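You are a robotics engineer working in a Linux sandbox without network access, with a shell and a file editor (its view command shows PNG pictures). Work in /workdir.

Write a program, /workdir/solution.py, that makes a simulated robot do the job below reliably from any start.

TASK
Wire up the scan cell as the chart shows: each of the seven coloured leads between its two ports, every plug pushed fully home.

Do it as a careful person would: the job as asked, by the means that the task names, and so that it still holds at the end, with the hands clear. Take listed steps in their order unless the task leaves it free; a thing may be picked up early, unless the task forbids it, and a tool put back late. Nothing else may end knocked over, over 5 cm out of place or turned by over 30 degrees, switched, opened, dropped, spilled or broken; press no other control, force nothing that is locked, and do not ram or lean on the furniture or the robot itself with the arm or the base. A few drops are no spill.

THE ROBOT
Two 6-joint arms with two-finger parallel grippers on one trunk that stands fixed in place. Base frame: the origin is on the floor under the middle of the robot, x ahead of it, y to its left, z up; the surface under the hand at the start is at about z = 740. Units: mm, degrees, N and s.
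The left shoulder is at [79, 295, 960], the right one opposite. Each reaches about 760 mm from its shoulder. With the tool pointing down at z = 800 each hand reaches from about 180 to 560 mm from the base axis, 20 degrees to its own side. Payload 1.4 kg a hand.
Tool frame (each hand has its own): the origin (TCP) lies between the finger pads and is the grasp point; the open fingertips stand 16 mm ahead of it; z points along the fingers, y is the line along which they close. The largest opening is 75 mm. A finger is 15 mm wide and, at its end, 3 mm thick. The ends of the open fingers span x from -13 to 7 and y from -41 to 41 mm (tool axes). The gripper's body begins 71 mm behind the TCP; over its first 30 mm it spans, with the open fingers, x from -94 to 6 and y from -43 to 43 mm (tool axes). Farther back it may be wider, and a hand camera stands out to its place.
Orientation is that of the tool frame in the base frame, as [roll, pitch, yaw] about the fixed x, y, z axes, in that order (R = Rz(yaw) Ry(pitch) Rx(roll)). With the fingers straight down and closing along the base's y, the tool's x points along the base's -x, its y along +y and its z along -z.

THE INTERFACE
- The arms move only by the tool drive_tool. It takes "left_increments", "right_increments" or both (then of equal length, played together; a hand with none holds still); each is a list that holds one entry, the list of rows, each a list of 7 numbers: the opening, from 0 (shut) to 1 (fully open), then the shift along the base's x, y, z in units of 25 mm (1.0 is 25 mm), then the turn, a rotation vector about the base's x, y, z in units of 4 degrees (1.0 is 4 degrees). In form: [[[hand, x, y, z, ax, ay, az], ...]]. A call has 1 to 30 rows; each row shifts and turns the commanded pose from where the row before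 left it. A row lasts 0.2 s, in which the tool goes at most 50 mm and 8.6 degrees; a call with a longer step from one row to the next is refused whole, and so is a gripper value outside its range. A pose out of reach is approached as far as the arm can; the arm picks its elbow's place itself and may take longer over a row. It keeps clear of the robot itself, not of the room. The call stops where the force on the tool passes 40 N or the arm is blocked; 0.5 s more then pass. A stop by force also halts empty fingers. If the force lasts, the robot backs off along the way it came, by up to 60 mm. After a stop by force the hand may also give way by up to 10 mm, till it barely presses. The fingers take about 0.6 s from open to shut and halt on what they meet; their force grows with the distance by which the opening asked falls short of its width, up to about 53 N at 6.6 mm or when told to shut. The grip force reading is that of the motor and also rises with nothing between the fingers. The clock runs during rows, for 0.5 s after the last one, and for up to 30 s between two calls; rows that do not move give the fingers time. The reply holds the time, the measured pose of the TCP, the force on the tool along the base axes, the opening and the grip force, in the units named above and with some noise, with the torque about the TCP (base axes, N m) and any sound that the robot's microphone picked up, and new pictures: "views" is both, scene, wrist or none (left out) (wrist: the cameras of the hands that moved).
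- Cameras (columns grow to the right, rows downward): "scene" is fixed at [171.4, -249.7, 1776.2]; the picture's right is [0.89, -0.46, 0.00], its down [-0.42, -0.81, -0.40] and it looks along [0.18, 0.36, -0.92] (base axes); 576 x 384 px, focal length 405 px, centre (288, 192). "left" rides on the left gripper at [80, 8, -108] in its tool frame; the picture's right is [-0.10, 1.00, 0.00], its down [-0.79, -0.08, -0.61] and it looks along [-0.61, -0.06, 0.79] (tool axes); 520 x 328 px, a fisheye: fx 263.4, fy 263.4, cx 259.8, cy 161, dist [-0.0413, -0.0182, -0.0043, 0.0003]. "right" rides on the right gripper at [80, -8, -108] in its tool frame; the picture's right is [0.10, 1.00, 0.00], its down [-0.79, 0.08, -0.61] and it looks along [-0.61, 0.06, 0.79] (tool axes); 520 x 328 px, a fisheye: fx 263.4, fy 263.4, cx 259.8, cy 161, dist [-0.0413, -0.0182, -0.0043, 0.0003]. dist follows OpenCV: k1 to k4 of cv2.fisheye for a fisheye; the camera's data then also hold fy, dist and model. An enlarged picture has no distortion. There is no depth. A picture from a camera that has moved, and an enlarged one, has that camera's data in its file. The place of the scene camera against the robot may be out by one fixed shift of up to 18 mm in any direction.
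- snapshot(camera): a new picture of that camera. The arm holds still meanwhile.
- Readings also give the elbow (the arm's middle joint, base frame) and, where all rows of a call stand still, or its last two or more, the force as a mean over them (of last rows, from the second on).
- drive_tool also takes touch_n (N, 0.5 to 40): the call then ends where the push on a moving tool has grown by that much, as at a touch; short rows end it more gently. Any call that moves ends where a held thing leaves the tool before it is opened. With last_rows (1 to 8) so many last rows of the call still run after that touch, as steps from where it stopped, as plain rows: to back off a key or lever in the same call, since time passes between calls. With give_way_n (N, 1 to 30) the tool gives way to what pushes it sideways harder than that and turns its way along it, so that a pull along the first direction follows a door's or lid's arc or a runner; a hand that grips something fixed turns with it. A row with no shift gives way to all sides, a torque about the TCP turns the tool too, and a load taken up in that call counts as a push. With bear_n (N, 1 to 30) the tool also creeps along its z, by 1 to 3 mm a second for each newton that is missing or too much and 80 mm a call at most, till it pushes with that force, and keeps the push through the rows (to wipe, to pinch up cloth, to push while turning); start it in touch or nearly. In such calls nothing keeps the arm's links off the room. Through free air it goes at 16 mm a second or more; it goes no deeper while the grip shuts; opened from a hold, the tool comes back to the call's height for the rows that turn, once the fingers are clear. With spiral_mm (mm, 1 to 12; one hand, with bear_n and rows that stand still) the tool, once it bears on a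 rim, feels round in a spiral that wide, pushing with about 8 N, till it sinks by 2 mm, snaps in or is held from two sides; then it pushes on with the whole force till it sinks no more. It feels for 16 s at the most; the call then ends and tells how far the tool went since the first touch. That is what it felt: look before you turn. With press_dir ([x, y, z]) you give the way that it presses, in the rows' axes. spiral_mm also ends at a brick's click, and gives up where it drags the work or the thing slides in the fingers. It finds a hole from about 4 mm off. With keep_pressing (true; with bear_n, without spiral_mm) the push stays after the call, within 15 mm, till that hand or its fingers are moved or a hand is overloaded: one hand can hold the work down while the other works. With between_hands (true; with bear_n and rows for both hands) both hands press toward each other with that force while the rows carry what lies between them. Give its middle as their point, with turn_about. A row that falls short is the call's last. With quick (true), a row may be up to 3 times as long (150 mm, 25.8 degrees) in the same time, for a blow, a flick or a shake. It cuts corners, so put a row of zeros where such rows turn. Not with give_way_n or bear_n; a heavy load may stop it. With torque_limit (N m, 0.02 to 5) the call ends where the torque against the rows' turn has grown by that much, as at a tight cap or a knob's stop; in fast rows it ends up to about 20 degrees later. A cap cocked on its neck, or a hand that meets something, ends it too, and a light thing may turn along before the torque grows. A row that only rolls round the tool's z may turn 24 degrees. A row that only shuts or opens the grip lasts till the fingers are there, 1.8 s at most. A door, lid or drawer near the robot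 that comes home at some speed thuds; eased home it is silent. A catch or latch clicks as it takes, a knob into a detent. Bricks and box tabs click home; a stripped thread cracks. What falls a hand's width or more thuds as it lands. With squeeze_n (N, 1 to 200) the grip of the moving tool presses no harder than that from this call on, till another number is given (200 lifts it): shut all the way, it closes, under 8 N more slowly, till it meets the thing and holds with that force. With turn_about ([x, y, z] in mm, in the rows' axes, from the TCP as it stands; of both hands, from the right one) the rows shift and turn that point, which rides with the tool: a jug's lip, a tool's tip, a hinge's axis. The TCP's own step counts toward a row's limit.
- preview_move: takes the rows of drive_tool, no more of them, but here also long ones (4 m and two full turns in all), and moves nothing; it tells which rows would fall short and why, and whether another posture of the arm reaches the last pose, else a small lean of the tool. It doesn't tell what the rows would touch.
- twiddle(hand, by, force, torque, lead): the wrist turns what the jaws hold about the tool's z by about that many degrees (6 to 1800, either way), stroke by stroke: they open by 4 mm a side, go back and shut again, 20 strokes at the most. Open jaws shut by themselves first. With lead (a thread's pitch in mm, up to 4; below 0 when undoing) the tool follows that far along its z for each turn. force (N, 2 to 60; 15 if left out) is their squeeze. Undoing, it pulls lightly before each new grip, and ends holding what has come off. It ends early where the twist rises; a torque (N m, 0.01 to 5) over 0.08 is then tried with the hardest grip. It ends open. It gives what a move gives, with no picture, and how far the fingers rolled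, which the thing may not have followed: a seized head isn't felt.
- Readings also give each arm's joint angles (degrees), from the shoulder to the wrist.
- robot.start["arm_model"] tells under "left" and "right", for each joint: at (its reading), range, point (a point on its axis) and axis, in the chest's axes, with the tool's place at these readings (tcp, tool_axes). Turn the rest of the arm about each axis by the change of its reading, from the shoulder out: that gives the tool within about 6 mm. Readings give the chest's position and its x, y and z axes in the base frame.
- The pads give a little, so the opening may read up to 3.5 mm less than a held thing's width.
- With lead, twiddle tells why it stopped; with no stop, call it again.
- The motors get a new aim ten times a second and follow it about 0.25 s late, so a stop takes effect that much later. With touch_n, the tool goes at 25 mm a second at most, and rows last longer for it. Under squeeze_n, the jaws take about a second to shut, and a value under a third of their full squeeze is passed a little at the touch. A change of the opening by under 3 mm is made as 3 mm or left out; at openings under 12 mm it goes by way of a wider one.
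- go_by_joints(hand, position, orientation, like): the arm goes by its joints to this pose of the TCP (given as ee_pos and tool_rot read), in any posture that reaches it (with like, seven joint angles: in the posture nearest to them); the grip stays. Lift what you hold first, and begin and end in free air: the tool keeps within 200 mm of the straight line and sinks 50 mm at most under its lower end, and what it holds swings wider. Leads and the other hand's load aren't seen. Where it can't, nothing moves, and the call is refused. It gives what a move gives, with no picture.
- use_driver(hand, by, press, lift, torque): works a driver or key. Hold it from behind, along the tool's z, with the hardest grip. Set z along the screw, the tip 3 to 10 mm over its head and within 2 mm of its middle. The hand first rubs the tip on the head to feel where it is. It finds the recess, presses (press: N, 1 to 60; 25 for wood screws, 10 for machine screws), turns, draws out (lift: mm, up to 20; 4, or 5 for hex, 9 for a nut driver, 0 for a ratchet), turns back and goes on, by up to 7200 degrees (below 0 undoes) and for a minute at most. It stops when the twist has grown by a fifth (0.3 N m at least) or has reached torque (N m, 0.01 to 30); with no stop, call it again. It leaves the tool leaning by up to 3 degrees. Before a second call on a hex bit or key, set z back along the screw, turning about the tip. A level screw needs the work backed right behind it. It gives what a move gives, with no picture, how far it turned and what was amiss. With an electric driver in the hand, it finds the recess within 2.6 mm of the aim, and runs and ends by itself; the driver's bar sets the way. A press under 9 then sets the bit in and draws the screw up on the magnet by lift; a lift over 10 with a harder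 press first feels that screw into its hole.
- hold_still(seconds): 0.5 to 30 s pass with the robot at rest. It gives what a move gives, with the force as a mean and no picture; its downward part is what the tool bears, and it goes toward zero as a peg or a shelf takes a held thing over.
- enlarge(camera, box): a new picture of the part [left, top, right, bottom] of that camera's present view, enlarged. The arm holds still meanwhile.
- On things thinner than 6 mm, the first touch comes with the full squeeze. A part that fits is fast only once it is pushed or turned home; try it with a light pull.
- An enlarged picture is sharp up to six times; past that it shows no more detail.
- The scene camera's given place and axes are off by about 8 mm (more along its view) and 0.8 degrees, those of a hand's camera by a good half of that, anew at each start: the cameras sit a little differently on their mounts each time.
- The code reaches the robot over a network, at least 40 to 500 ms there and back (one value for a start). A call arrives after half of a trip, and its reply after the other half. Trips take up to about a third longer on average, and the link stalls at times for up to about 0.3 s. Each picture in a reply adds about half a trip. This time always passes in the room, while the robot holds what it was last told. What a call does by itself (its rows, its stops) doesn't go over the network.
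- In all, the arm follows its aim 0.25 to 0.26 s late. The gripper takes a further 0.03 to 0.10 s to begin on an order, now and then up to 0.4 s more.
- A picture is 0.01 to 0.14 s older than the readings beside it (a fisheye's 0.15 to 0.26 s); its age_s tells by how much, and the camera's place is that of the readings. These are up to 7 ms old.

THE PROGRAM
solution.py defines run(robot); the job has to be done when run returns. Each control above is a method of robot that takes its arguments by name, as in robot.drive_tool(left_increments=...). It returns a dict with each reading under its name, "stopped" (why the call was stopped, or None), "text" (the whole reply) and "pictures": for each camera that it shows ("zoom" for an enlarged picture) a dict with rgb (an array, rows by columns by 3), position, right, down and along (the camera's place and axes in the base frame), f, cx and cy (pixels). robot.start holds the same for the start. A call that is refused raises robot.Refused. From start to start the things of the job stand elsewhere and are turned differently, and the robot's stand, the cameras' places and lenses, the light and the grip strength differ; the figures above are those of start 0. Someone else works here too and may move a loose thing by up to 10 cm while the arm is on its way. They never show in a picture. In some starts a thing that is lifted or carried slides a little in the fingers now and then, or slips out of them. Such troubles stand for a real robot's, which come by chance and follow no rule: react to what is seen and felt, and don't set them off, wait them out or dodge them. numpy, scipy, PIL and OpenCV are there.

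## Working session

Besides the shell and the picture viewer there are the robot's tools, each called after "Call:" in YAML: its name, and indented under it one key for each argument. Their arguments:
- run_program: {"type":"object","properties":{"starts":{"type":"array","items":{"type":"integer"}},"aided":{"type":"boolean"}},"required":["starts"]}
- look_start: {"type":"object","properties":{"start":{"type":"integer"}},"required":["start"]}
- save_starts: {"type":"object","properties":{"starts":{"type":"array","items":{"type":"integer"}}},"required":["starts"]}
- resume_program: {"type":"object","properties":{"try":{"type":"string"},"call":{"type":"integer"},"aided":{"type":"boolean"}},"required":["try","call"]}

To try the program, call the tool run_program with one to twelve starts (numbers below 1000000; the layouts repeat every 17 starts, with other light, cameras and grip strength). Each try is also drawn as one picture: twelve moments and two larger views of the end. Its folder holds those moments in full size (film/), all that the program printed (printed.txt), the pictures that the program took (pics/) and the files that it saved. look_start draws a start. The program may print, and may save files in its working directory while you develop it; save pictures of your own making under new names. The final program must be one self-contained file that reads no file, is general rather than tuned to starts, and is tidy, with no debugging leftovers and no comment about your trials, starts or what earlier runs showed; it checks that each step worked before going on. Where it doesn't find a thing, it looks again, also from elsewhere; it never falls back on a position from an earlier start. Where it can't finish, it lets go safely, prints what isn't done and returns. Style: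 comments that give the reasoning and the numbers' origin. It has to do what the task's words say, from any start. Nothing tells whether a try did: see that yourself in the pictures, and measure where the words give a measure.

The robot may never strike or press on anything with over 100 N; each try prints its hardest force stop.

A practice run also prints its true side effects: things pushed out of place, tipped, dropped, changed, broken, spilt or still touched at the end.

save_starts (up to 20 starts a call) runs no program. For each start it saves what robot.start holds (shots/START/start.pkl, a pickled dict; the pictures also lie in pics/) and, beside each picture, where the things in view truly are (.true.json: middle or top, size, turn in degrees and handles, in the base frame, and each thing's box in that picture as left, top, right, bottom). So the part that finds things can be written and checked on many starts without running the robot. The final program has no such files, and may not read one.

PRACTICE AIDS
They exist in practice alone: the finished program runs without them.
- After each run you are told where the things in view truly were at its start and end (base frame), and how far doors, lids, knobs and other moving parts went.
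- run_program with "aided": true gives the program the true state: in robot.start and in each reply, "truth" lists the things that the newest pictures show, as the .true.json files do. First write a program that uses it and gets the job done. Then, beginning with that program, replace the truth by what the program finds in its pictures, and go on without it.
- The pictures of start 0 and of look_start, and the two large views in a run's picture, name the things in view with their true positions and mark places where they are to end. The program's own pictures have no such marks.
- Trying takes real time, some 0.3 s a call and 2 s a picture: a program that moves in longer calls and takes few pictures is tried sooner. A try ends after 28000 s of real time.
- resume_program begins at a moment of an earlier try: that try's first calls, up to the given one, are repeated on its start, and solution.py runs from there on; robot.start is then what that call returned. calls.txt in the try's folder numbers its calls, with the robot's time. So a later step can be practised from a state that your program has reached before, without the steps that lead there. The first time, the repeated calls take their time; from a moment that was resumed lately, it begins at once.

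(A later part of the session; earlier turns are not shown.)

```bash
cd /workdir && cat src/10_head.py src/45_table.py
```

```text
"""Wire up the scan cell: seven coloured leads, fourteen plugs.

The arms' readings are degrees off, while a port leaves about 1.5 mm of play.
So everything is measured with the hand cameras, by fitting the known shapes
of the devices, the plugs and the fingers to the edges in a picture.

Places are given in the cell frame: origin on the table under the middle of
the controller's front, x into the devices, y to the left, z up. A plug's
frame lies in the middle of its body, with x toward its nose. Poses are 4 x 4
matrices; units are mm, degrees and N.
"""
from collections import Counter
from copy import copy
from functools import lru_cache
from itertools import combinations, permutations, product
from typing import NamedTuple

import cv2
import numpy as np
from scipy import fft
from scipy.linalg import block_diag
from scipy.spatial.transform import Rotation


# ---------------------------------------------------------------- the parts
# Sizes were measured by fitting these shapes to close-ups from many sides.

class Device(NamedTuple):
    y: float             # middle of its front, along the row
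    width: float
    pitch: float         # between its ports
    name_height: float   # of the letters on its top
    light: bool          # grey with black print, not dark with white print
    ports: tuple         # from left to right, as labelled


DEVICES = {
    "LINE SENSOR": Device(310, 94.5, 42, 8.64, False, ("DATA", "SYNC")),
    "LIGHT GATE": Device(195, 59.3, 0, 6.21, False, ("OUT",)),
    "SCAN CONTROLLER": Device(0, 254.8, 40, 8.02, True,
                              ("DATA", "SYNC", "GATE", "LAMP", "STAGE", "POWER")),
    "SIGNAL LAMP": Device(-190, 59.3, 0, 5.38, False, ("IN",)),
    "ROTARY STAGE": Device(-295, 94.5, 42, 7.58, False, ("USB", "POWER")),
    "POWER SUPPLY": Device(-415, 94.5, 42, 7.31, True, ("A", "B")),
}
DEVICE_HEIGHT, DEVICE_DEPTH, DEVICE_ROUNDING = 55.7, 74, 2.2
PORT_HEIGHT = 31.5
PORT_Y = {(name, label): d.y + d.pitch * ((len(d.ports) - 1) / 2 - i)
          for name, d in DEVICES.items() for i, label in enumerate(d.ports)}


class Connector(NamedTuple):
    nose: float          # length of the plug's metal part
    rim: tuple           # outer width and height of the port's bright rim
    keyed: bool          # flat, so that it fits in one attitude only


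RJ45 = Connector(13, (14.7, 10.8), True)
USB = Connector(9, (14.9, 7.4), True)
JACK = Connector(14, (6.1, 6.1), False)
BARREL = Connector(10, (8.15, 8.15), False)


class Lead(NamedTuple):
    hue: float           # as an angle from red; black has none
    saturation: float    # the least that it shows, in deep shade or a blurred picture
    connector: Connector
    ports: tuple


# The rows of the chart "SCAN CELL WIRING".
LEADS = {
    "blue": Lead(220, 0.22, RJ45, (("SCAN CONTROLLER", "DATA"), ("LINE SENSOR", "DATA"))),
    "yellow": Lead(50, 0.3, JACK, (("SCAN CONTROLLER", "SYNC"), ("LINE SENSOR", "SYNC"))),
    "green": Lead(128, 0.16, JACK, (("SCAN CONTROLLER", "GATE"), ("LIGHT GATE", "OUT"))),
    "orange": Lead(20, 0.28, JACK, (("SCAN CONTROLLER", "LAMP"), ("SIGNAL LAMP", "IN"))),
    "purple": Lead(270, 0.14, USB, (("SCAN CONTROLLER", "STAGE"), ("ROTARY STAGE", "USB"))),
    "red": Lead(1, 0.28, BARREL, (("SCAN CONTROLLER", "POWER"), ("POWER SUPPLY", "A"))),
    "black": Lead(None, 0, BARREL, (("ROTARY STAGE", "POWER"), ("POWER SUPPLY", "B"))),
}
PORT_COLOUR = {port: colour for colour, lead in LEADS.items() for port in lead.ports}

BODY = np.array([15, 8, 6.5])   # half the length, width and height of any plug's body
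BOOT = 11                       # length of the cone between body and cable
FULL_OPENING = 75
TIP = np.array([5.5, 0, 16])    # tool frame: the fingertips' corner nearest the camera


# ----------------------------------------------------------------- geometry

inv = np.linalg.inv
norm = np.linalg.norm


def pose(rotation, place):
    result = np.eye(4)
    result[:3, :3], result[:3, 3] = rotation, place
    return result


def shift(x=0.0, y=0.0, z=0.0):
    return pose(np.eye(3), (x, y, z))


def turn(x=0.0, y=0.0, z=0.0):
    """The turn by a rotation vector."""
    return pose(cv2.Rodrigues(np.radians(np.array([x, y, z], float)))[0], (0, 0, 0))


def twist(six):
    """The pose with this shift (first three) and rotation vector (last three)."""
    return shift(*six[:3]) @ turn(*six[3:])


def untwist(T):
    return np.r_[T[:3, 3], Rotation.from_matrix(T[:3, :3]).as_rotvec(degrees=True)]


def between(a, b):
    """The shift and the rotation vector, along fixed axes, from pose a to pose b."""
    return np.r_[(b - a)[:3, 3], untwist(b @ inv(a))[3:]]


def moved(T, way):
    """The inverse of between: the pose that lies this way from T."""
    return pose((turn(*way[3:]) @ T)[:3, :3], T[:3, 3] + way[:3])


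def hinge(point, axis, angle):
    rotation = cv2.Rodrigues(axis * np.radians(angle))[0]
    return pose(rotation, point - rotation @ point)


def apply(T, points):
    return np.asarray(points, float) @ T[:3, :3].T + T[:3, 3]


def unit(v):
    return v / np.maximum(norm(v, axis=-1, keepdims=True), 1e-9)


def heading(T):
    return np.degrees(np.arctan2(T[1, 0], T[0, 0]))


def flat(T):
    """The frame on the table under T, with its heading."""
    return shift(*T[:2, 3]) @ turn(z=heading(T))


def roll(T):
    """How far T is turned about its x from lying flat, either way up."""
    return (np.degrees(np.arctan2(T[2, 1], T[2, 2])) + 90) % 180 - 90


def hand_pose(tip, yaw, lean):
    """The tool with its fingertips at tip, pointing down and, by lean, ahead."""
    return shift(*tip) @ turn(z=yaw) @ turn(y=180 - lean) @ shift(*-TIP)


def port_range(colour):
    """The y of a lead's right port and of its left one."""
    return sorted(PORT_Y[port] for port in LEADS[colour].ports)


def port_side(port):
    """1 for the left one of a lead's ports, and -1 for the right one."""
    return np.sign(PORT_Y[port] - np.mean(port_range(PORT_COLOUR[port])))


def home_pose(port):
    """Where a plug is when its body meets the device's front."""
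    return shift(-BODY[0], PORT_Y[port], PORT_HEIGHT)



# ---------------------------------------------------------------- the table

class Table:
    """What is known of the leads."""

    def __init__(self):
        self.seated = set()   # ports whose plug is home
        self.loose = []       # the other plugs as last seen, except the one in work
        self.views = []       # pictures since anything was last moved

    def open_ports(self, colour):
        return [port for port in LEADS[colour].ports if port not in self.seated]

    def plugs(self, colour):
        return [plug for plug in self.loose if plug.colour == colour]

    def missing(self, colour):
        return len(self.open_ports(colour)) - len(self.plugs(colour))

    def others(self, plug):
        return [other for other in self.loose if other is not plug]

    def other_end(self, plug):
        """Where a plug's cable enters its other plug, if that is known."""
        ends = [*(home_pose(port) for port in self.seated if PORT_COLOUR[port] == plug.colour),
                *(other.pose for other in self.others(plug) if other.colour == plug.colour),
                plug.pose]
        return apply(ends[0], (-BODY[0] - BOOT, 0, 0))

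    def side(self, plug):
        """1 if a plug is the left one of its lead, and -1 if it is the right one."""
        return -1 if apply(inv(flat(plug.pose)), self.other_end(plug))[1] > 0 else 1

    def sight(self, arm, view, *plugs):
        """Take a bearing on the devices, past the plugs that stand in front of them."""
        found = arm.sight_row(view.without([*map(home_pose, self.seated), *plugs]))
        view.camera = arm.camera()
        return found

    def survey(self, arms):
        """Look at the whole table from both sides."""
        for arm in arms:
            for inner, outer in ((-190, 30), (-30, 150)):
                left, right = sorted((260 + inner * arm.sign, 260 + outer * arm.sign))
                view = arm.look((left, 0, right, 180))
                self.sight(arm, view)
                self.views.append(view)
        self.seated = {port for port in self.seated
                       if shows(self.views, PORT_COLOUR[port], home_pose(port)) > 0.4}
        self.loose = [plug for colour in LEADS for plug in self.find_loose(colour)]

    def in_port(self, port):
        """The plug that hangs in a port, however deep. Its score is low if there is none."""
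        return fit_plug(self.views, PORT_COLOUR[port],
                        [home_pose(port) @ shift(-out) @ turn(x=angle)
                         for out in (0, 5, 10) for angle in (0, 40, 90, -40)], variances(4, 1, 1, 15, 5, 5))

    def find_loose(self, colour):
        """The plugs of a colour that are not home."""
        plugs = [self.in_port(port) for port in self.open_ports(colour)
                 if shows(self.views, colour, home_pose(port)) > 0.4]
        plugs = [plug for plug in plugs if plug.score > 0.6]
        for _ in self.open_ports(colour)[len(plugs):]:
            plug = find_plug(self.views_without(colour, plugs), colour)
            if plug.score > 0.33:
                plugs.append(plug)
        return plugs

    def views_without(self, colour, plugs):
        """The views, with those of the seated and these plugs hidden that have the colour."""
        poses = [*(home_pose(port) for port in LEADS[colour].ports if port in self.seated),
                 *(plug.pose for plug in plugs if plug.colour == colour)]
        return [view.without(poses) for view in self.views]

    def foreign(self, own, points):
        """From 0 to 1, whether any lead but one is at each point."""
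        return np.max([occupied(self.views, colour, points) for colour in LEADS if colour != own], 0)

    def crossed(self, plug, start, end):
        """1 if another lead lies across a plug's axis between these places on it, else 0."""
        points = grid(range(start, end, 2), range(-6, 7, 3), range(4, 34, 3))
        return int(self.foreign(plug.colour, apply(flat(plug.pose), points)[None]).sum() > 2)

    def rivals(self, colour):
        """The leads from which one has to be freed before it is wired. If two loops hang in
        each other and their ports lie wholly apart, neither is long enough. It is safer to
        free the later one from the wired one, unless it would be dragged far till then."""
        low, high = port_range(colour)
        near = {plug.colour for plug in self.loose if abs(plug.pose[1, 3] - (low + high) / 2) < 290}
        return [other for other in LEADS if other not in near
                and (port_range(other)[0] > high or port_range(other)[1] < low)]

    def crossing(self, colour):
        """Where a lead meets its rivals, if it does."""
        rivals = self.rivals(colour)
        plane = grid(range(-340, -30), range(-560, 480), 4).reshape(310, 1040, 3)
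        places = []
        for view in self.views:
            own, *others = (strands(view.cover(name, plane) > 0.7) for name in (colour, *rivals))
            places.extend(plane[own & np.any(others, 0)])
        return np.mean(places, 0) if places else None

    def clearance(self, points):
        """The least distance from these points to the devices and the plugs in them."""
        # Fins, posts and the lamp's tower stand on the rear of the housings, up to 135 mm.
        gaps = [box_distance(points, (0, -470, 0), (100, 365, DEVICE_HEIGHT)),
                box_distance(points, (30, -470, 0), (100, 365, 135))]
        return min(*gaps, plug_distance(points, map(home_pose, self.seated)))


def strands(mask):
    """A mask with a pixel to the mm, without specks and fringes, and widened by 3 mm."""
    mask = cv2.morphologyEx(np.uint8(mask), cv2.MORPH_OPEN, np.ones((2, 2)))
    _, parts, sizes, _ = cv2.connectedComponentsWithStats(mask)
    return cv2.dilate(mask * (sizes[parts, cv2.CC_STAT_AREA] > 120), np.ones((7, 7))) > 0


def box_distance(points, low, high):
    """The least distance from any of the points to a box; below zero inside it."""
    out = np.maximum(low - points, points - high)
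    return (norm(np.maximum(out, 0), axis=1) + np.minimum(out.max(1), 0)).min()


def plug_distance(points, poses):
    """The least distance from any of the points to plugs at these poses, up to 20 mm."""
    gaps = [20]
    for T in poses:
        local = apply(inv(T), points)
        if np.abs(local).max(1).min() < 45:
            gaps += [box_distance(local, -BODY, BODY), box_distance(local, (-26, -4, -3), (26, 4, 3))]
    return min(gaps)
```

```bash
cd /workdir && cat src/48_plan.py
```

```text
# ----------------------------------------------------------------- planning

LEAN = 32    # the arms reach the ports only with the fingers leaning this far ahead
NOSE_UP = 1.5   # a plug jams in its port if it points down at all, and the push tips it down
SPREAD = 46  # the opening that pushes a plug's neighbours out of the fingers' way
SLACK = 320  # farthest that a lead's ends may be apart: it is 430 mm long and bends at both


class Hold(NamedTuple):
    tool: np.ndarray   # where the fingers shut
    opening: float     # until then
    sidestep: float    # how far aside they first come down, to push off a cable that hangs above
    landing: float     # how far ahead they come down, to sweep a cable off
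    entry: float       # their opening as they land; if narrower, they then push neighbours apart
    crowding: float    # from 10 on, a device or another plug is in their way
    clutter: float     # from 2 on, a cable is

    def trouble(self):
        return self.crowding + self.clutter


def grasp(plug, lean=LEAN, reverse=0):
    """The tool's pose for taking a plug: the fingertips 3.5 mm under its axis, and so far
    back on the body that the fingers stay 5 mm short of the device when it is home."""
    tip = apply(plug @ turn(z=reverse), (-7.5, 0, 0)) - (0, 0, 3.5)
    # Follow the plug's slope, as far as the camera stays clear of the table.
    lean = min(lean + np.degrees(np.arcsin((plug @ turn(z=reverse))[2, 0])), LEAN + 2)
    return hand_pose((*tip[:2], max(tip[2], 3)), heading(plug) + reverse, lean)


def can_insert(arm, port):
    return arm.reaches(shift(2) @ grasp(home_pose(port), LEAN + NOSE_UP))


def can_take(arm, tool):
    return arm.reaches(tool, shift(z=65) @ tool)


def plugging_arms(arms, plug, port):
    """The arms that can take a plug from where it lies straight to its port."""
    return [arm for arm in arms if can_insert(arm, port) and can_take(arm, grasp(plug.pose))]


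def covering(port, places):
    """From 0 to 1, how badly a plug in the port would be in the fingers' way at these places.
    Its cable runs straight back for 60 mm and then bends toward the lead's other port."""
    back = np.arange(0, 160, 5)
    cable = np.c_[-back, PORT_Y[port] + port_side(port) * np.maximum(back - 60, 0) ** 2 / 260]
    gaps = norm(places[..., None, :2] - cable, axis=-1) - np.where(back < 40, BODY[1], 2)
    return np.max(ramp(gaps, 28, 18) * ramp(back, 190, 90), -1)


def enclosing(colour, places):
    """From 0 to 1, whether a wired lead would lie over or round plugs at these places. It
    forms a V of two halves that are 240 mm long with their plugs."""
    low, high = port_range(colour)
    half = (high - low) / 2
    tip = -np.sqrt(240 ** 2 - half ** 2)
    width = np.interp(places[..., 0], (tip - 30, tip, -80), (-35, 15, half))
    return ramp(np.abs(places[..., 1] - low - half) - width, 32, 8)


def burial(colour, plug):
    """A cost for wiring one lead while a plug of another still lies on the table."""
    place = plug.pose[:3, 3]
    # A plug with a long way to go would take along the cable that lies round it.
    way = max(abs(PORT_Y[port] - place[1]) for port in LEADS[plug.colour].ports)
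    cost = (enclosing(colour, place) * (1 + 7 * ramp(way, 200, 420))
            + 2 * sum(covering(port, place) for port in LEADS[colour].ports))
    # A keyed plug should be disturbed least, as it must not roll over. Any other is
    # easily laid aside if it is near an end of the row.
    if LEADS[plug.colour].connector.keyed:
        return 2 * cost + 0.1
    return cost * np.interp(abs(place[1] + 50), (250, 300), (1, 0.3))


def choose_order(table, setbacks):
    """The order of the leads that buries the fewest plugs."""
    colours = [colour for colour in LEADS if table.open_ports(colour) and table.missing(colour) < 2]
    pairs = {(first, later): sum(burial(first, plug) for plug in table.plugs(later))
             for first, later in permutations(colours, 2)}
    # Finish one lead at a time, so that they lie in layers and don't tangle. Put off
    # one that keeps failing, or whose plugs are hidden or lie under another lead.
    firsts = {colour: 40 * len(table.open_ports(colour)) + 8 * max(0, setbacks[colour] - 3)
              + 10 * table.missing(colour)
              + 2 * sum(table.crossed(plug, -45, 32) for plug in table.plugs(colour))
              for colour in colours}
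    return min(permutations(colours), key=lambda order: (
        sum(firsts[colour] for colour in order[:1])
        + sum(pairs[pair] for pair in combinations(order, 2))))


def choose_plug(table, arms, colour, lifted, whim):
    """The plug of a lead to take next, and its port. whim() is a random cost."""
    options = []
    for plug in table.plugs(colour):
        far_end, (_, y, z) = table.other_end(plug), plug.pose[:3, 3]
        # Rather take one that is free, lies on top and is seen well; above all, clear a port.
        ease = (0.3 * min(body_hold(table, plug, LEAN, 0).trouble(), 30)
                - 4 * ramp(z, 8, 14) + 8 * ramp(plug.score, 0.7, 0.4) - 80 * plug.hangs_in_port())
        for port in table.open_ports(colour):
            # The loop is stiff. Unless the plug goes sideways, away from its twin, it drags
            # that along under the port; and so it does when the cable runs out.
            outward = (PORT_Y[port] - y) * np.sign(apply(plug.pose, (-26, 0, 0))[1] - far_end[1])
            drag = ramp(outward, 90, -30) + ramp(norm(far_end - home_pose(port)[:3, 3]), 250, 420)
            # Once one end is in, the other springs about if it has to be laid down on its way.
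            relays = sum(not plugging_arms(arms, twin, last) for twin in table.others(plug)
                         for last in table.open_ports(colour) if twin.colour == colour and last != port)
            # If the twins change sides, the cable is twisted and rolls a loose plug over.
            swapped = table.side(plug) != port_side(port)
            cost = 30 * swapped if lifted else (6 * drag + 12 * relays
                                                + (16 if LEADS[colour].connector.keyed else 2) * swapped)
            options.append((ease + cost + whim(), plug, port))
    return min(options, key=lambda option: option[0])[1:]


def crowding(table, neighbours, tool, opening):
    """A cost for how near the hand comes to the devices and to loose plugs. It ends up to
    3 mm off its aim; loose plugs give way."""
    points = apply(tool, hand_surface(opening))
    loose = plug_distance(points, [other.pose for other in neighbours])
    return 40 * ramp(table.clearance(points), 7, 0) ** 2 + 20 * ramp(loose, 4, -1) ** 2


def body_hold(table, plug, lean, reverse):
    """The best way of getting the fingers round a plug's body."""
    tool, neighbours = grasp(plug.pose, lean, reverse), table.others(plug)
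    frame = shift(*apply(tool, TIP) - (0, 0, 3)) @ turn(z=heading(plug.pose) + reverse)
    points = grid(range(-52, 49, 2), range(-44, 45, 2), (2, 5, 8, 11, *range(15, 34, 3)))
    x, y, z = points.T
    points = apply(frame, points)[None]
    cables = np.maximum(table.foreign(plug.colour, points),
                        occupied(table.views, plug.colour, points) * (np.abs(y) > BODY[1] + 3))[0]

    def caught(ahead, aside, opening, heights):
        return 0.5 * cables[(np.abs(x - ahead - 3) < 12) & (np.abs(y - aside) < opening / 2 + 4)
                            & heights].sum()

    holds = []
    for opening, aside in ((32, 0), (26, 0), (22, 0), (28, 3), (28, -3)):
        # The fingertips have to pass over a cable that lies alongside.
        rise = 2.5 * (caught(-3, aside, opening, (abs(x) < 7) & (abs(y) > BODY[1]) & (z < 4)) > 1)
        goal = shift(*aside * frame[:2, 1], rise) @ tool
        near = (crowding(table, neighbours, goal, opening) + rise
                + 30 / (opening / 2 - abs(aside) - BODY[1]) ** 2 + 0.2 * (32 - opening))
        for landing in (0, 8, -8, 16, -16, 24, -24, 32):
            path = crowding(table, neighbours, shift(*landing * frame[:2, 0]) @ goal, opening)
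            holds.append(Hold(goal, opening, 0, landing, opening,
                              near + abs(landing) * (0.1 + 0.05 * path),
                              caught(landing, aside, opening, z > 6)))
        for sidestep in (-24, -16, 16, 24):
            path = crowding(table, neighbours, shift(*sidestep * frame[:2, 1], 15) @ goal, opening)
            holds.append(Hold(goal, opening, sidestep, 0, opening, near + path + 0.15 * abs(sidestep),
                              caught(0, aside + sidestep, opening, z > 19)
                              + caught(0, aside, opening, (z > 6) & (z < 19))))
    # Beside boot or nose there is room even where the body touches another one.
    nose = 20 if LEADS[plug.colour].connector.keyed else 14
    for landing, entry in zip((-24, 28), (nose, 14) if reverse else (14, nose)):
        path = crowding(table, neighbours, shift(*landing * frame[:2, 0]) @ tool, entry)
        wide = crowding(table, [], shift(*landing * frame[:2, 0]) @ tool, SPREAD)
        holds.append(Hold(tool, 26, 0, landing, entry,
                          8 + path + max(wide, crowding(table, [], tool, 26)),
                          caught(landing, 0, entry - 4, (z > 0) & (np.abs(x - 7.5) > BODY[0] + 2))))
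    return min(holds, key=Hold.trouble)


def trace(table, plug):
    """Frames along a plug's cable, every 5 mm from its boot on, with x toward the plug."""
    frame = (flat(plug.pose) @ shift(z=plug.pose[2, 3])
             @ turn(y=-np.degrees(np.arcsin(plug.pose[2, 0]))) @ shift(-BODY[0] - 7))
    bends = grid(0, range(-20, 21, 10), range(-30, 31, 3))
    ahead = grid(range(-20, -3, 4), (-1.5, 0, 1.5), 0)
    frames = []
    for _ in range(28):
        frames.append(frame)
        points = np.array([apply(frame @ turn(*bend), ahead) for bend in bends])
        # Where the pictures leave it open, a cable runs straight on and sinks to the table.
        scores = (occupied(table.views, plug.colour, points).mean(1)
                  - 0.1 * (norm(bends, axis=1) / 30) ** 2 - 0.02 * np.abs(points[:, 2, 2] - 2))
        frame = frame @ turn(*0.7 * bends[scores.argmax()]) @ shift(-5)
    return frames


def cable_holds(table, plug):
    """Ways of taking a plug by its cable. The nearer to the plug, the better it follows."""
    opening = 14
    points = grid(range(-12, 13, 2), range(-10, 11, 2), range(0, 31, 3))
    own = (np.abs(points[:, 1]) < 5) & (points[:, 2] < 20)
    holds = []
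    for i, frame in enumerate(trace(table, plug)[2:]):
        x, y, z = frame[:3, 3]
        near = apply(flat(frame) @ shift(z=max(z - 3, 2)), points)[None]
        cable = occupied(table.views, plug.colour, near)[0]
        caught = np.maximum(table.foreign(plug.colour, near)[0], cable * ~own).sum()
        unseen = 10 * ramp(cable[own & (points[:, 2] < 9)].sum(), 15, 5)
        for lean in (LEAN, 10, -10):
            tool = hand_pose((x, y, max(z - 5, 0.5) + 2 * (lean < 0)),
                             (heading(frame) + 90) % 180 - 90, lean)
            holds.append(Hold(tool, opening, 0, 0, opening,
                              crowding(table, table.others(plug), tool, opening),
                              0.5 * caught + unseen + 0.4 * i + 0.03 * abs(lean - 10)))
    return holds


def clutter(table, plug, poses):
    """How much of other leads would be round a plug at each of these poses."""
    around = grid(range(-24, 17, 4), range(-20, 21, 4), (-4.5, 3.5, 9.5, 19.5))
    points = around @ poses[:, :3, :3].transpose(0, 2, 1) + poses[:, None, :3, 3]
    return table.foreign(plug.colour, points) @ np.where(around[:, 2] < 0, 0.4, 1.0)


def place_costs(table, plug, poses):
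    """How bad it would be to leave a plug at each of these poses."""
    places, costs = poses[:, :3, 3], clutter(table, plug, poses)
    for other in table.others(plug):
        along, aside, _ = apply(inv(flat(other.pose)), places).T
        if other.colour == plug.colour:
            # Its twin follows lengthwise; and laid across that, it would spring back onto it.
            aside *= np.sign((inv(flat(other.pose)) @ plug.pose)[1, 3])
            costs += 30 * ramp(aside, 50, 25) * ramp(aside, -140, -80)
        else:
            costs += 30 * ramp(np.hypot(along / 2, aside), 45, 25)
    for port in PORT_Y:
        costs += (30 if port in table.seated else 2) * covering(port, places)
    # Keep off the devices, the robot's platform and the table's ends, 585 mm from its middle.
    costs += 0.5 * np.maximum(np.abs(places[:, :2] - (-135, -50)) - (60, 510), 0).sum(1)
    if len(table.open_ports(plug.colour)) == 1:   # far back, the loop would be under strain
        costs += 0.08 * np.maximum(-100 - places[:, 0], 0)
    return costs + 0.5 * np.maximum(norm(places - table.other_end(plug), axis=1) - SLACK + 20, 0)


def staging_place(table, arms, arm, plug, held, port):
    """Where an arm is to lay a plug down, so that one that reaches the port can take it."""
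    takers = [other for other in arms if can_insert(other, port)]
    poses = np.array([shift(*spot) for spot in
                      grid(range(-190, -69, 20), range(-480, 380, 10), BODY[2])])
    ys = poses[:, 1, 3]
    # The arms reach 170 mm past the robot's middle at most: skip the rest unchecked.
    poses = poses[(arm.sign * (arm.middle() - ys) < 170)
                  & np.any([other.sign * (arm.middle() - ys) < 130 for other in takers], 0)]
    costs = (place_costs(table, plug, poses) + 0.02 * np.abs(poses[:, 1, 3] - PORT_Y[port])
             + 0.08 * norm((poses - plug.pose)[:, :2, 3], axis=1))
    poses = poses[np.argsort(costs)]
    for place in poses[:80]:
        # Once let go, the cable may turn the plug and draw it back a little.
        if can_take(arm, place @ inv(held)) and any(
                can_take(other, grasp(place @ shift(y=-15 * other.sign) @ turn(z=25 * other.sign)))
                for other in takers):
            return place
    # The wrist can't turn it all the way at once: turn it as far as it goes.
    for yaw in np.sign(heading(plug.pose)) * np.arange(20, abs(heading(plug.pose)) - 20, 20):
        for place in poses[:8] @ turn(z=yaw):
            if can_take(arm, place @ inv(held)):
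                return place
    return None


def refuge(table, arm, plug, earlier):
    """Where an arm can lay a plug, so that the leads that come earlier won't bury it. That
    is where it lies, if that will do."""
    spots = grid(range(-170, -69, 20), range(-560, 480, 10), BODY[2])
    spots = np.vstack([plug.pose[:3, 3], spots[np.abs(spots[:, 1] - plug.pose[1, 3]) < 190]])
    # It swings about the bend of its lead. It has to leave room for its twin to follow.
    bend = apply(flat(plug.pose), (-240, 0, 0))
    yaws = np.clip(np.degrees(np.arctan2(*(spots - bend).T[1::-1])), -25, 25)
    poses = np.array([shift(*spot) @ turn(z=yaw) for spot, yaw in zip(spots, yaws)])
    costs = (place_costs(table, plug, poses) + 0.03 * norm(spots - plug.pose[:3, 3], axis=1)
             + 0.1 * np.abs(norm(spots - bend, axis=1) - 240)
             + 30 * sum(enclosing(colour, spots - (0, way * table.side(plug), 0))
                        for colour in earlier for way in (0, 50)))
    return next((poses[i] for i in (0, *np.argsort(costs))
                 if costs[i] < 14 and can_take(arm, shift(15) @ grasp(poses[i]))), None)


def way_out(table, arm, plug, tool, whim):
    """The shift by which a hand that has a plug, or its cable, brings it into the open."""
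    ways = grid(range(-120, 121, 15), range(-120, 121, 15), 0)
    ways = ways[np.abs(norm(ways, axis=1) - 85) < 50]
    poses = np.array([shift(*way[:2], BODY[2]) @ flat(plug.pose) for way in ways])
    # By more than a stub of its cable, a plug can only be pulled.
    stub = (apply(tool, TIP) - plug.pose[:3, 3]) * (1, 1, 0)
    costs = (place_costs(table, plug, poses) + 0.04 * np.abs(norm(ways, axis=1) - 60)
             + 60 * ramp(norm(stub), 40, 100) * (1 - unit(ways) @ unit(stub))
             + [whim() for _ in ways])
    for way in ways[np.argsort(costs)][:60]:
        end = shift(*way) @ tool
        if arm.reaches(end) and table.clearance(apply(end, hand_surface(16))) > 3:
            return way
    return None


def carry_path(start, goal, far_end):
    """Poses by which a plug goes from start to goal. For a long way it rises as high as the
    cable allows: that draws the loop out from among the other leads, instead of sweeping
    them along. It comes down behind the goal, so that the cable trails backward."""
    way = between(start, goal)
    scale = ramp(abs(way[1]), 40, 160)
    path = []
    for part, back, up in ((0, 0.5, 0.85), (0.5, 0.5, 0.85), (0.9, 0.7, 0.6), (1, 0.9, 0)):
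        x, y, _ = start[:3, 3] + part * way[:3]
        spare = np.sqrt(max(SLACK ** 2 - (y - far_end[1]) ** 2, 0))
        x += scale * min(0, max(far_end[0] + 26 - back * spare, -200) - x)
        spare = np.sqrt(max(spare ** 2 - (far_end[0] + 26 - x) ** 2, 0))
        turned = moved(start, way * min(1, part + 0.5))
        path.append(pose(turned[:3, :3], (x, y, max(65, scale * spare * up / 0.85))))
    return path + [goal]



def landing_place(table, plug, port):
    """Where a plug's twin is to be let down from the air, if the plug goes on to this port."""
    side = port_side(port)
    spots = grid(range(-205, -129, 15), PORT_Y[port] - side * np.arange(110, 261, 10), BODY[2])
    poses = np.array([shift(*spot) @ turn(z=-60 * side) for spot in spots])
    # It may end some centimetres off. Beyond the lead's ports it would lie on a rival.
    costs = (np.mean([clutter(table, plug, shift(*way) @ poses)
                      for way in grid((-20, 20), (-30, 0, 30), 0)], 0)
             + 0.1 * np.abs(spots[:, 1] - np.clip(spots[:, 1], *port_range(plug.colour)))
             - 0.03 * spots[:, 0])
    return poses[np.argmin(costs)]


def aloft(arm, x, y, z):
    """The tool high above a place, or as near to that as the arm's own side allows. Only
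    with the fingers level does it get so high."""
    y = arm.middle() + arm.sign * np.clip(arm.sign * (y - arm.middle()), -60, 430)
    return hand_pose((x, y, z), 0, np.interp(z, (100, 300, 450), (LEAN, 75, 92)))
```

```bash
cd /workdir && cat src/50_job.py
```

```text
# ------------------------------------------------------------------ the job

CLOSE_UP = (160, 20, 360, 220)   # the part of a hand's picture round its fingertips
SPARE_OPENING = 26               # 5 mm to spare on each side of a plug
NARROW, WIDE = 13.5, 16.5        # the opening reads 15 on a plug, 12 if that lies on its side,
                                 # and 19 across its corners
FLEX = 0.33                      # mm by which the readings run ahead for each newton of push


class Job:
    def __init__(self, robot):
        self.arms = [Arm(robot, "left"), Arm(robot, "right")]
        self.table = Table()
        self.colour = None          # of the lead in work
        self.held = None            # pose of its plug in the hand, in the tool frame
        self.setbacks = Counter()   # for each colour, steps since one of its plugs went in
        self.restarts = Counter()   # how often it was unplugged to begin anew
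        self.shifts = Counter()     # how often its plugs were laid aside to make room
        self.crossing = None        # where it meets another lead, if it is to be lifted out
        self.snagged = False        # the last plug taken up had another lead round it
        self.dice = np.random.default_rng(0)

    def whim(self):
        """A random cost that grows with the setbacks, so that nothing is tried over and over."""
        return self.dice.uniform(0, 4 * np.clip(self.setbacks[self.colour] - 1, 0, 5))

    def calibrate(self, arm):
        """Find the camera's mount over bare table, then the row of devices."""
        for steps, sight in ((((-250, 230, 100, 5), (-230, 330, 80, 5), (-250, 120, 80, 5)),
                              arm.sight_fingers),
                             (((-150, 170, 130, 20), (-180, 60, 150, 20), (-170, 280, 150, 20)),
                              lambda: (arm.sight_row(arm.look((60, 20, 460, 240)), 150, 70)
                                       and arm.sight_row(arm.look(CLOSE_UP))))):
            before = arm.state, arm.spread
            for x, y, z, lean in steps:
                arm.move(hand_pose((x, y * arm.sign, z), 0, lean), rest=3)
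                if sight():
                    break
                arm.state, arm.spread = before
            else:
                return False
        arm.opening = SPARE_OPENING
        self.park(arm)
        return True

    def give_way(self, arm):
        """Take the other arm out of the way of one that is to work."""
        other = self.arms[arm is self.arms[0]]
        if other.tip()[2] < 200 or other.sign * (other.tip()[1] - other.middle()) < 300:
            self.park(other, other.middle() + 340 * other.sign)

    def park(self, arm, y=None, lean=14):
        """Go up to where the camera overlooks the table: if no y is given, its own half."""
        goal = hand_pose((-285, 265 * arm.sign - 40 if y is None else y, 300), 0, lean)
        for _ in range(3):
            if norm(between(arm.tool(), goal)) > 25:
                rise = max(0, 80 - arm.tip()[2])
                arm.move(shift(z=0.2 * rise) @ arm.tool(), shift(z=rise) @ arm.tool(), goal,
                         step=45, rest=2)

    # ---- taking a plug and laying it down

    def inspect(self, arm, plug, lean, reverse):
        """Look at a plug from close by, with the fingers higher than anything else. Gives
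        it as it is found, if it is still there."""
        hover = flat(plug.pose) @ turn(z=reverse) @ hand_pose((-25, 0, 70), 0, lean)
        self.give_way(arm)
        arm.opening = SPARE_OPENING
        if not arm.move(shift(z=45) @ hover, hover, step=45, rest=2):
            return None
        view = arm.look((160, 0, 360, 200))
        self.table.sight(arm, view)
        self.table.views.append(view)
        views = self.table.views_without(plug.colour, self.table.others(plug))
        guesses = [plug.pose, *(flat(plug.pose) @ shift(z=BODY[2]) @ turn(z=yaw)
                                for yaw in (-12, 12, 180))]
        found = locate(views, views[-1], plug.colour, guesses, 12,
                       PORT_HEIGHT if plug.pose[2, 3] > 26 else 8)
        log("   inspect", found.score, untwist(inv(flat(plug.pose)) @ found.pose))
        return found if found.score > 0.4 else None

    def close_on(self, arm, hold):
        """Bring the fingers down and shut them gently. Their place is corrected on the way,
        as it takes only 5 mm to set them down on the plug."""
        ahead = -unit(hold.tool[:3, 0] * (1, 1, 0))
        landing = shift(*hold.landing * ahead) @ hold.tool
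        beside = landing @ shift(y=hold.sidestep)
        legs = [(hold.entry, 20, *(shift(z=z) @ beside for z in (55, 30, 19)))]
        if hold.sidestep:
            legs.append((hold.entry, 6, shift(z=15) @ beside, shift(z=15) @ landing))
        if hold.entry < hold.opening:
            legs += [(opening, 6, landing) for opening in (hold.entry, SPREAD)]
        elif hold.landing:
            legs.append((hold.entry, 6, shift(z=4) @ landing))
        arm.opening = hold.entry
        for opening, step, *goals in legs + [(hold.opening, 6, shift(z=1.5) @ hold.tool)]:
            if opening != arm.opening:
                arm.grip(opening)
            if not arm.move(*goals, step=step):
                return False
            log("   leg", between(goals[-1], arm.tool()), arm.force)
        for _ in range(3):
            miss = arm.tip() - apply(hold.tool, TIP)
            if miss[2] > 6:   # the fingers stand on something
                return False
            if arm.force[2] > 8:   # they bear on the table: ease off
                miss[2] = -arm.force[2] / 10
            if abs(miss @ ahead) < 2.5 and abs(miss[2]) < 1.5:
                break
            arm.move(shift(*-0.8 * miss) @ arm.tool(), step=4)
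            log("   fix", between(hold.tool, arm.tool()), arm.force)
        # A firm squeeze would crush a cable that is caught beside the plug onto the finger.
        arm.grip(0, GENTLE)
        log("   gentle", arm.width)
        return True

    def pick(self, arm, plug, hold):
        """Take a plug up by its body. Tells whether the hand has it, and nothing else."""
        widest = 21 if 20 < abs(roll(plug.pose)) < 70 else WIDE   # or else a cable is pinched too
        if not (self.close_on(arm, hold) and 11.5 < arm.width < widest):
            arm.grip(hold.opening)
            return False
        # Shutting centres the plug between the pads and squares it to them.
        tool = arm.tool()
        seen = inv(tool) @ plug.pose
        along, across = unit(seen[:3, 0] * (1, 0, 1)), np.array([0, -np.sign(seen[0, 0]), 0])
        self.held = pose(np.c_[along, across, np.cross(along, across)], seen[:3, 3] * (1, 0, 1))
        arm.grip(0)
        # First slide it out from under a lead that lies across one of its ends.
        way = 35 * (self.table.crossed(plug, -45, -8) - self.table.crossed(plug, 6, 32))
        if plug.pose[0, 3] > -40:
            way = -35
        out = shift(*min(way, -50 - plug.pose[0, 3]) * flat(plug.pose)[:2, 0], 6) @ tool
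        if not arm.move(out, shift(z=35) @ out, step=12, rest=2):
            return False
        if self.table.crossed(plug, -45, 32) and self.is_snagged(arm, plug.colour):
            # Carried off like that, it would tear the other lead out of its ports.
            self.snagged = True
            self.put_down(arm, flat(out @ self.held) @ shift(z=BODY[2]))
            return False
        return True

    def see_held(self, arm, colour):
        """A picture of the plug in the hand, and the plug as it shows there."""
        view = arm.look(CLOSE_UP)
        rolls = (90,) if arm.width < NARROW else (0,) if arm.width < WIDE else (39, -39)
        return view, max((fit_held(view, colour, arm.tool() @ self.held, turn(x=angle))
                          for angle in rolls), key=lambda plug: plug.score)

    def is_snagged(self, arm, colour):
        """Whether another lead lies on the plug in the hand. One that only lies on its cable
        slides off when the hand rises."""
        view, plug = self.see_held(arm, colour)
        points = apply(plug.pose, grid(range(-22, 9, 2), range(-5, 6, 2), 4))[None]
        hidden = np.max([occupied([view], other, points) for other in LEADS if other != colour], 0)
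        log("   snag", plug.score, np.mean(hidden * (occupied([view], colour, points) == 0)))
        return np.mean(hidden * (occupied([view], colour, points) == 0)) > 0.1 + 0.02 * self.whim()

    def lift_out(self, arm, plug, port):
        """Lift a lead right out from among the others by the plug in the hand. Its twin hangs
        500 mm lower. Let that down in the open, and lay the cable toward the plug's port."""
        twin, side = Plug(plug.colour, landing_place(self.table, plug, port), 0.0), port_side(port)
        self.table.loose = [twin, *(other for other in self.table.loose if other.colour != plug.colour)]
        log("   LIFT", self.crossing, twin.pose[:2, 3], side)
        x, y = np.clip(self.crossing[0], -200, -140), self.crossing[1]
        far = np.clip(y + 520 * np.sign(np.mean(port_range(plug.colour)) - y), -400, 300)
        # Shaking makes a loop slide down that has caught on the cable. A wired one has to
        # let go at the far point. As the twin topples, it comes 40 mm toward the robot.
        rise = [aloft(arm, x, y, z) for z in (220, 300, 350)]
        shake = [aloft(arm, x + 18 * (-1) ** i, y, 350 + 8 * i) for i in range(26)]
        descent = [aloft(arm, *twin.pose[:2, 3] + (40 - 0.4 * way, side * way), z)
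                   for way, z in ((0, 550), (0, 490), (50, 430), (120, 330), (170, 200))]
        return (arm.move(*rise, step=15) and arm.move(*shake, step=45, rest=3)
                and arm.move(aloft(arm, x, far, 550), *descent, step=15))

    def carry(self, arm, plug, goal, rest=0):
        path = carry_path(arm.tool() @ self.held, goal, self.table.other_end(plug))
        tools = [T @ inv(self.held) for T in path]
        # A stop takes effect 0.25 s late, so go slowly where another lead might pull taut.
        step = 12 if self.table.crossed(plug, -150, 32) else 30
        return (arm.move(*filter(arm.reaches, tools[:-1]), tools[-1], step=step, rest=rest)
                and arm.width > 10)

    def put_down(self, arm, place):
        tool = place @ inv(self.held)
        # If the plug has tipped in the fingers, set it down askew: the camera must stay clear.
        excess = max(0, np.degrees(np.arcsin(-tool[2, 0])) - LEAN - 2)
        tool = shift(z=0.3 * excess) @ hinge(place[:3, 3], tool[:3, 1], excess) @ tool
        if arm.move(shift(z=12) @ tool, step=15):
            arm.move(shift(z=2) @ tool, step=5)
        arm.grip(SPARE_OPENING)
        self.held = None

    def set_aside(self, arm):
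        """Lay the plug in the hand down in the open, to be taken anew."""
        plug = Plug(self.colour, arm.tool() @ self.held, 1.0)
        way = way_out(self.table, arm, plug, arm.tool(), self.whim)
        place = shift(*(-40, 0) if way is None else way[:2], BODY[2]) @ flat(plug.pose)
        # A keyed plug that was on its side falls flat if it is let go rolled by more than
        # 39 degrees. Past 52 the gripper's body would come near the table.
        # Its cable may be twisted and roll it back, so try both ways in turn.
        first = 52 * (-1) ** self.setbacks[self.colour]
        for angle, aside in product((first, -first) if self.wrong_way_round(arm) else (), (0, 40, 80)):
            rolled = shift(0, aside * arm.sign, 6) @ place @ turn(x=angle)
            tool = rolled @ inv(self.held)
            if can_take(arm, tool) and self.table.clearance(apply(tool, hand_surface(30))) > 10:
                place = rolled
                break
        log("   ASIDE", way, roll(place))
        if arm.move(shift(z=max(0, 30 - plug.pose[2, 3])) @ arm.tool(),
                    shift(z=max(plug.pose[2, 3], 30) - BODY[2]) @ place @ inv(self.held), step=15):
            self.put_down(arm, place)
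            arm.move(shift(*25 * place[:3, 2]) @ arm.tool(), step=15)

    def wrong_way_round(self, arm):
        return LEADS[self.colour].connector.keyed and not NARROW < arm.width < WIDE

    def tow(self, plug, limit):
        """Draw a plug into the open by its cable, if there is a hold with less trouble than
        limit. Tells whether there was."""
        arms = sorted(self.arms, key=lambda arm: (arm.tip()[2] > 200,
                                                  arm.sign * (arm.middle() - plug.pose[1, 3])))
        holds = [hold for hold in cable_holds(self.table, plug)
                 if hold.crowding < 15 and hold.trouble() < limit]
        for hold in sorted(holds, key=lambda hold: hold.trouble() + self.whim())[:20]:
            for arm in (arm for arm in arms if can_take(arm, hold.tool)):
                way = way_out(self.table, arm, plug, hold.tool, self.whim)
                if way is None:
                    continue
                log("TOW", arm.side[0], hold.trouble(), apply(hold.tool, TIP), way)
                self.give_way(arm)
                if arm.move(shift(z=75) @ hold.tool) and self.close_on(arm, hold) and arm.width > 1:
                    tool = arm.tool()
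                    arm.move(*(shift(*part * way + (0, 0, high)) @ tool
                               for part, high in ((0.15, 14), (0.9, 14), (1, 4))), step=15)
                arm.grip(hold.opening)
                return True
        return False

    # ---- plugging in

    def check_held(self, arm, colour):
        """Measure how the plug sits in the hand, as it may have slid or tipped. Tells whether
        it can be pushed home like that."""
        view, plug = self.see_held(arm, colour)
        log("   held", plug.score, untwist(inv(arm.tool() @ self.held) @ plug.pose), shows([view], colour, plug.pose, PLUG_TAIL))
        if plug.score < 0.4 or shows([view], colour, plug.pose, PLUG_TAIL) < 0.2:
            return False
        self.held = inv(arm.tool()) @ plug.pose
        # Held farther back it would tip under the push; farther ahead, the fingers would
        # meet the device first.
        return -17 < apply(inv(self.held), TIP)[0] < -1.5

    def approach(self, arm, goal, nose, *detour, rest):
        poses = arm.run_up(goal @ inv(self.held), apply(self.held, nose))
        return arm.move(*detour, *poses, step=25, rest=rest)

    def line_up(self, arm, touch, nose, *detour):
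        """Stop just short of the port and take a bearing there, which shows how far off such
        an approach ends. At the pose touch the nose would just enter."""
        for _ in range(3):
            if not self.approach(arm, touch @ shift(-6), nose, *detour, rest=2) or arm.width < 10:
                return False
            view = arm.look(CLOSE_UP)
            seen = self.table.sight(arm, view, arm.tool() @ self.held)
            miss = apply(inv(touch) @ arm.tool() @ self.held, nose) - nose
            log("   dry", miss, untwist(inv(touch) @ arm.tool() @ self.held)[3:])
            if seen and miss[0] < -1.5 and norm(miss[1:]) < 5:
                return True
            detour = ()
        return False

    def press(self, arm, touch, nose):
        """Slide the plug in and push it home. Tells whether it snapped in."""
        snaps = arm.snaps
        free = self.approach(arm, touch @ shift(1.5), nose, rest=0)
        log("   entry", apply(inv(touch) @ arm.tool() @ self.held, nose) - nose, arm.force)
        mouth = shift(-1.5) @ arm.aim
        home = shift(nose[0] - BODY[0]) @ mouth
        # Under a light push the nose's chamfer finds the port.
        free = free and arm.send([(shift(5.5) @ mouth, 7)], 2, 1)
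        depth = apply(inv(touch) @ arm.tool() @ self.held, nose)[0] - nose[0] - FLEX * arm.push
        log("   depth", depth, apply(inv(touch) @ arm.tool() @ self.held, nose)[1:], arm.force)
        for force in (23, 29):
            if free and arm.snaps == snaps:
                # Held for long, a firm push would count as a blocked arm.
                arm.send([(home, 8), (home, force), (home, force), (home, 0)], 2, 0)
                log("   pushed", apply(inv(touch) @ arm.tool() @ self.held, nose) - nose, arm.force)
                if apply(inv(touch) @ arm.tool() @ self.held, nose)[0] - nose[0] < 5:
                    break
        if arm.snaps > snaps:
            if arm.push:
                arm.send([(arm.aim, 0)], 2, 0)
            return True
        arm.send([(mouth, 0), (shift(-16) @ mouth, 0)], 5, 0)
        return False

    def insert(self, arm, plug, port):
        home = home_pose(port)
        length = LEADS[plug.colour].connector.nose
        touch, nose = home @ shift(-length), np.array([BODY[0] + length, 0, 0])
        # Tipped down, the plug is seen against the table. Against a device its far end is lost.
        show = shift(-100, 0, 35) @ home @ turn(y=20)
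        if self.crossing is not None and not self.lift_out(arm, plug, port):
            return
        if not self.carry(arm, plug, show, rest=2) or self.wrong_way_round(arm):
            return
        # The camera looks along the plug, so height and slope are what it judges least well.
        for rise, slope in ((0, 0), (1.5, 1), (-1.2, 0), (3, -1)):
            aim = shift(z=rise) @ touch @ shift(*nose) @ turn(y=-NOSE_UP - slope) @ shift(*-nose)
            if not (self.check_held(arm, plug.colour)
                    and self.line_up(arm, aim, nose, shift(-22, 0, 20) @ aim @ inv(self.held))):
                return
            if self.press(arm, aim, nose):
                log("   SEATED", untwist(inv(home) @ arm.tool() @ self.held))
                arm.grip(SPARE_OPENING)
                self.table.seated.add(port)
                self.held, self.setbacks[plug.colour] = None, 0
                return
            log("   MISSED")
            if not arm.move(shift(-25, 0, 20) @ aim @ inv(self.held), show @ inv(self.held), rest=2):
                return

    # ---- one step after the other

    def handlings(self, plug, port):
        """Ways of dealing with a plug, the best first: arm, lean, reverse, and the place to
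        lay it down at, or None to plug it in."""
        arms = sorted(self.arms, key=lambda arm: arm.sign * (arm.middle() - PORT_Y[port]))
        for arm in plugging_arms(arms, plug, port):
            yield arm, LEAN, 0, None
        for reverse in (0, 180):
            for lean in (LEAN, 10, -10):
                tool = grasp(plug.pose, lean, reverse)
                held = inv(grasp(shift(z=BODY[2]), lean, reverse)) @ shift(z=BODY[2])
                for arm in (arm for arm in arms if can_take(arm, tool)):
                    place = staging_place(self.table, self.arms, arm, plug, held, port)
                    if place is not None:
                        yield arm, lean, reverse, place

    def advance(self, plug, port):
        """Plug a plug in, or else bring it to where that can be done."""
        for arm, lean, reverse, place in self.handlings(plug, port):
            if self.table.clearance(apply(grasp(plug.pose, lean, reverse), hand_surface(22))) > 2:
                break
        else:
            self.tow(plug, np.inf)
            return
        log("DIRECT" if place is None else "RELAY", arm.side, lean, reverse, place is None or untwist(place)[[0, 1, 5]])
        if not self.take(arm, plug, lean, reverse):
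            return
        if place is None:
            self.insert(arm, plug, port)
        elif self.carry(arm, plug, place @ shift(-15, 0, 45)):
            self.put_down(arm, place)

    def take(self, arm, plug, lean, reverse):
        """Get a plug into the hand, or else into the open. Tells whether the hand has it."""
        found = self.inspect(arm, plug, lean, reverse)
        if found is None or abs(heading(inv(flat(plug.pose)) @ found.pose)) > 30:
            if self.setbacks[plug.colour] > 2:   # it hasn't just been moved, but is hard to make out
                self.tow(found or plug, np.inf)
            return False
        hold = body_hold(self.table, found, lean, reverse)
        log("   hold", hold.opening, hold.landing, hold.trouble(), hold.clutter, hold.sidestep, hold.entry)
        # Cables give way to the fingers, so they are put up with if need be.
        hopeless = hold.crowding > 30 or not arm.reaches(shift(-10) @ hold.tool)
        blocked, self.snagged = hopeless or self.snagged or hold.crowding > 14, False
        if self.tow(found, 40 * blocked + hold.clutter - 10 + self.whim() - self.whim()):
            return False
        return not hopeless and self.pick(arm, found, hold)

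    def make_room(self, order):
        """Lay aside a plug that the next lead would bury, if there is a good place for it.
        Tells whether there was."""
        middle = np.mean(port_range(order[0]))
        buried = {plug.colour for plug in self.table.loose
                  if enclosing(order[0], plug.pose[:3, 3]) > 0.5 and plug.colour != order[0]
                  and len(self.table.open_ports(plug.colour)) == 2 and self.shifts[plug.colour] < 4}
        # Of two twins the outer one goes first.
        for plug in sorted(self.table.loose, key=lambda plug: -abs(plug.pose[1, 3] - middle)):
            arm = self.arms[int(plug.pose[1, 3] < self.arms[0].middle())]
            if plug.colour not in buried or not can_take(arm, grasp(plug.pose)):
                continue
            place = refuge(self.table, arm, plug, order[:order.index(plug.colour)])
            if place is None:
                buried.remove(plug.colour)
            elif norm((place - plug.pose)[:2, 3]) > 25:
                log("CLEAR", plug.colour, untwist(flat(plug.pose)))
                log("   to", untwist(place)[[0, 1, 5]])
                self.colour, self.table.loose = plug.colour, self.table.others(plug)
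                self.shifts[plug.colour] += 1
                if self.take(arm, plug, LEAN, 0) and arm.move(shift(z=35) @ place @ inv(self.held), step=20):
                    self.put_down(arm, place)
                return True
        return False

    def withdraw(self):
        """Lay down whatever a hand still holds, and park it."""
        for arm in self.arms:
            if arm.opening == 0 and arm.width > 10 and self.held is not None:
                self.set_aside(arm)
            if arm.opening == 0:
                arm.grip(SPARE_OPENING)
        for arm in sorted(self.arms, key=lambda arm: arm.tip()[2]):
            self.park(arm)
        self.held = None

    def step(self, order):
        """Deal with one plug of the first lead in the order."""
        table, colour = self.table, order[0]
        seated = table.seated.intersection(LEADS[colour].ports)
        if not seated and self.make_room(order):
            return
        self.colour, self.crossing = colour, table.crossing(colour)
        lost = table.missing(colour) > 0
        if seated and (lost or self.setbacks[colour] >= 4
                       or self.crossing is not None and not self.restarts[colour]):
            # The second plug can't be had: fetch it into the open by the first one.
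            port = seated.pop()
            plug, lost = Plug(colour, home_pose(port), 1.0), True
            table.seated.remove(port)
            self.restarts[colour] += 1
            self.setbacks[colour] = 0
            log("RESTART")
        else:
            if seated:
                self.crossing = None
            plug, port = choose_plug(table, self.arms, colour, self.crossing is not None, self.whim)
        if lost and self.crossing is None:
            self.crossing = apply(flat(plug.pose), (-150, 0, 0))
        log("CHOSE", plug.colour, untwist(flat(plug.pose)), port)
        table.loose = table.others(plug)
        self.setbacks[colour] += 1
        self.advance(plug, port)

    def look_round(self):
        """Find the loose plugs; if any is missing, then also from other places."""
        self.table.views = []
        self.table.survey(self.arms)
        for out, lean in ((190, -12), (400, -5)):
            if any(map(self.table.missing, LEADS)):
                for arm in self.arms:
                    self.park(arm, arm.middle() + out * arm.sign, lean)
                self.table.survey(self.arms)

    def verify(self):
        """Look down on each plug, and strike off any that stands out of its port. That can be
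        told to within 1 mm. Tells whether all are home."""
        for y in (310, 195, 80, 0, -80, -190, -295, -415):
            arm = self.arms[int(y < self.arms[0].middle())]
            self.give_way(arm)
            arm.opening = FULL_OPENING
            arm.move(hand_pose((-70, y, 115), 0, 8), rest=2)
            self.table.views = [arm.look((160, 20, 360, 150))]
            if self.table.sight(arm, self.table.views[0]):
                for port in [port for port in self.table.seated if abs(PORT_Y[port] - y) < 25]:
                    plug = self.table.in_port(port)
                    log("verify", plug.colour, plug.score, untwist(inv(home_pose(port)) @ plug.pose))
                    if plug.score > 0.5 and (home_pose(port) - plug.pose)[0, 3] > 2:
                        self.table.seated.remove(port)
        self.withdraw()
        return len(self.table.seated) == len(PORT_Y)

    def work(self):
        if not all(self.calibrate(arm) for arm in self.arms):
            print("The row of devices was not found.")
            return
        for _ in range(ROUNDS):
            self.look_round()
            order = choose_order(self.table, self.setbacks)
            log("order", *(colour[:3] for colour in order))
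            if order:
                self.step(order)
                self.withdraw()
            elif any(map(self.table.missing, LEADS)) or self.verify():
                break


ROUNDS = 36


def run(robot):
    job = Job(robot)
    job.work()
    for port in PORT_Y:
        if port not in job.table.seated:
            print("Not done: no", PORT_COLOUR[port], "plug in", *port)
```

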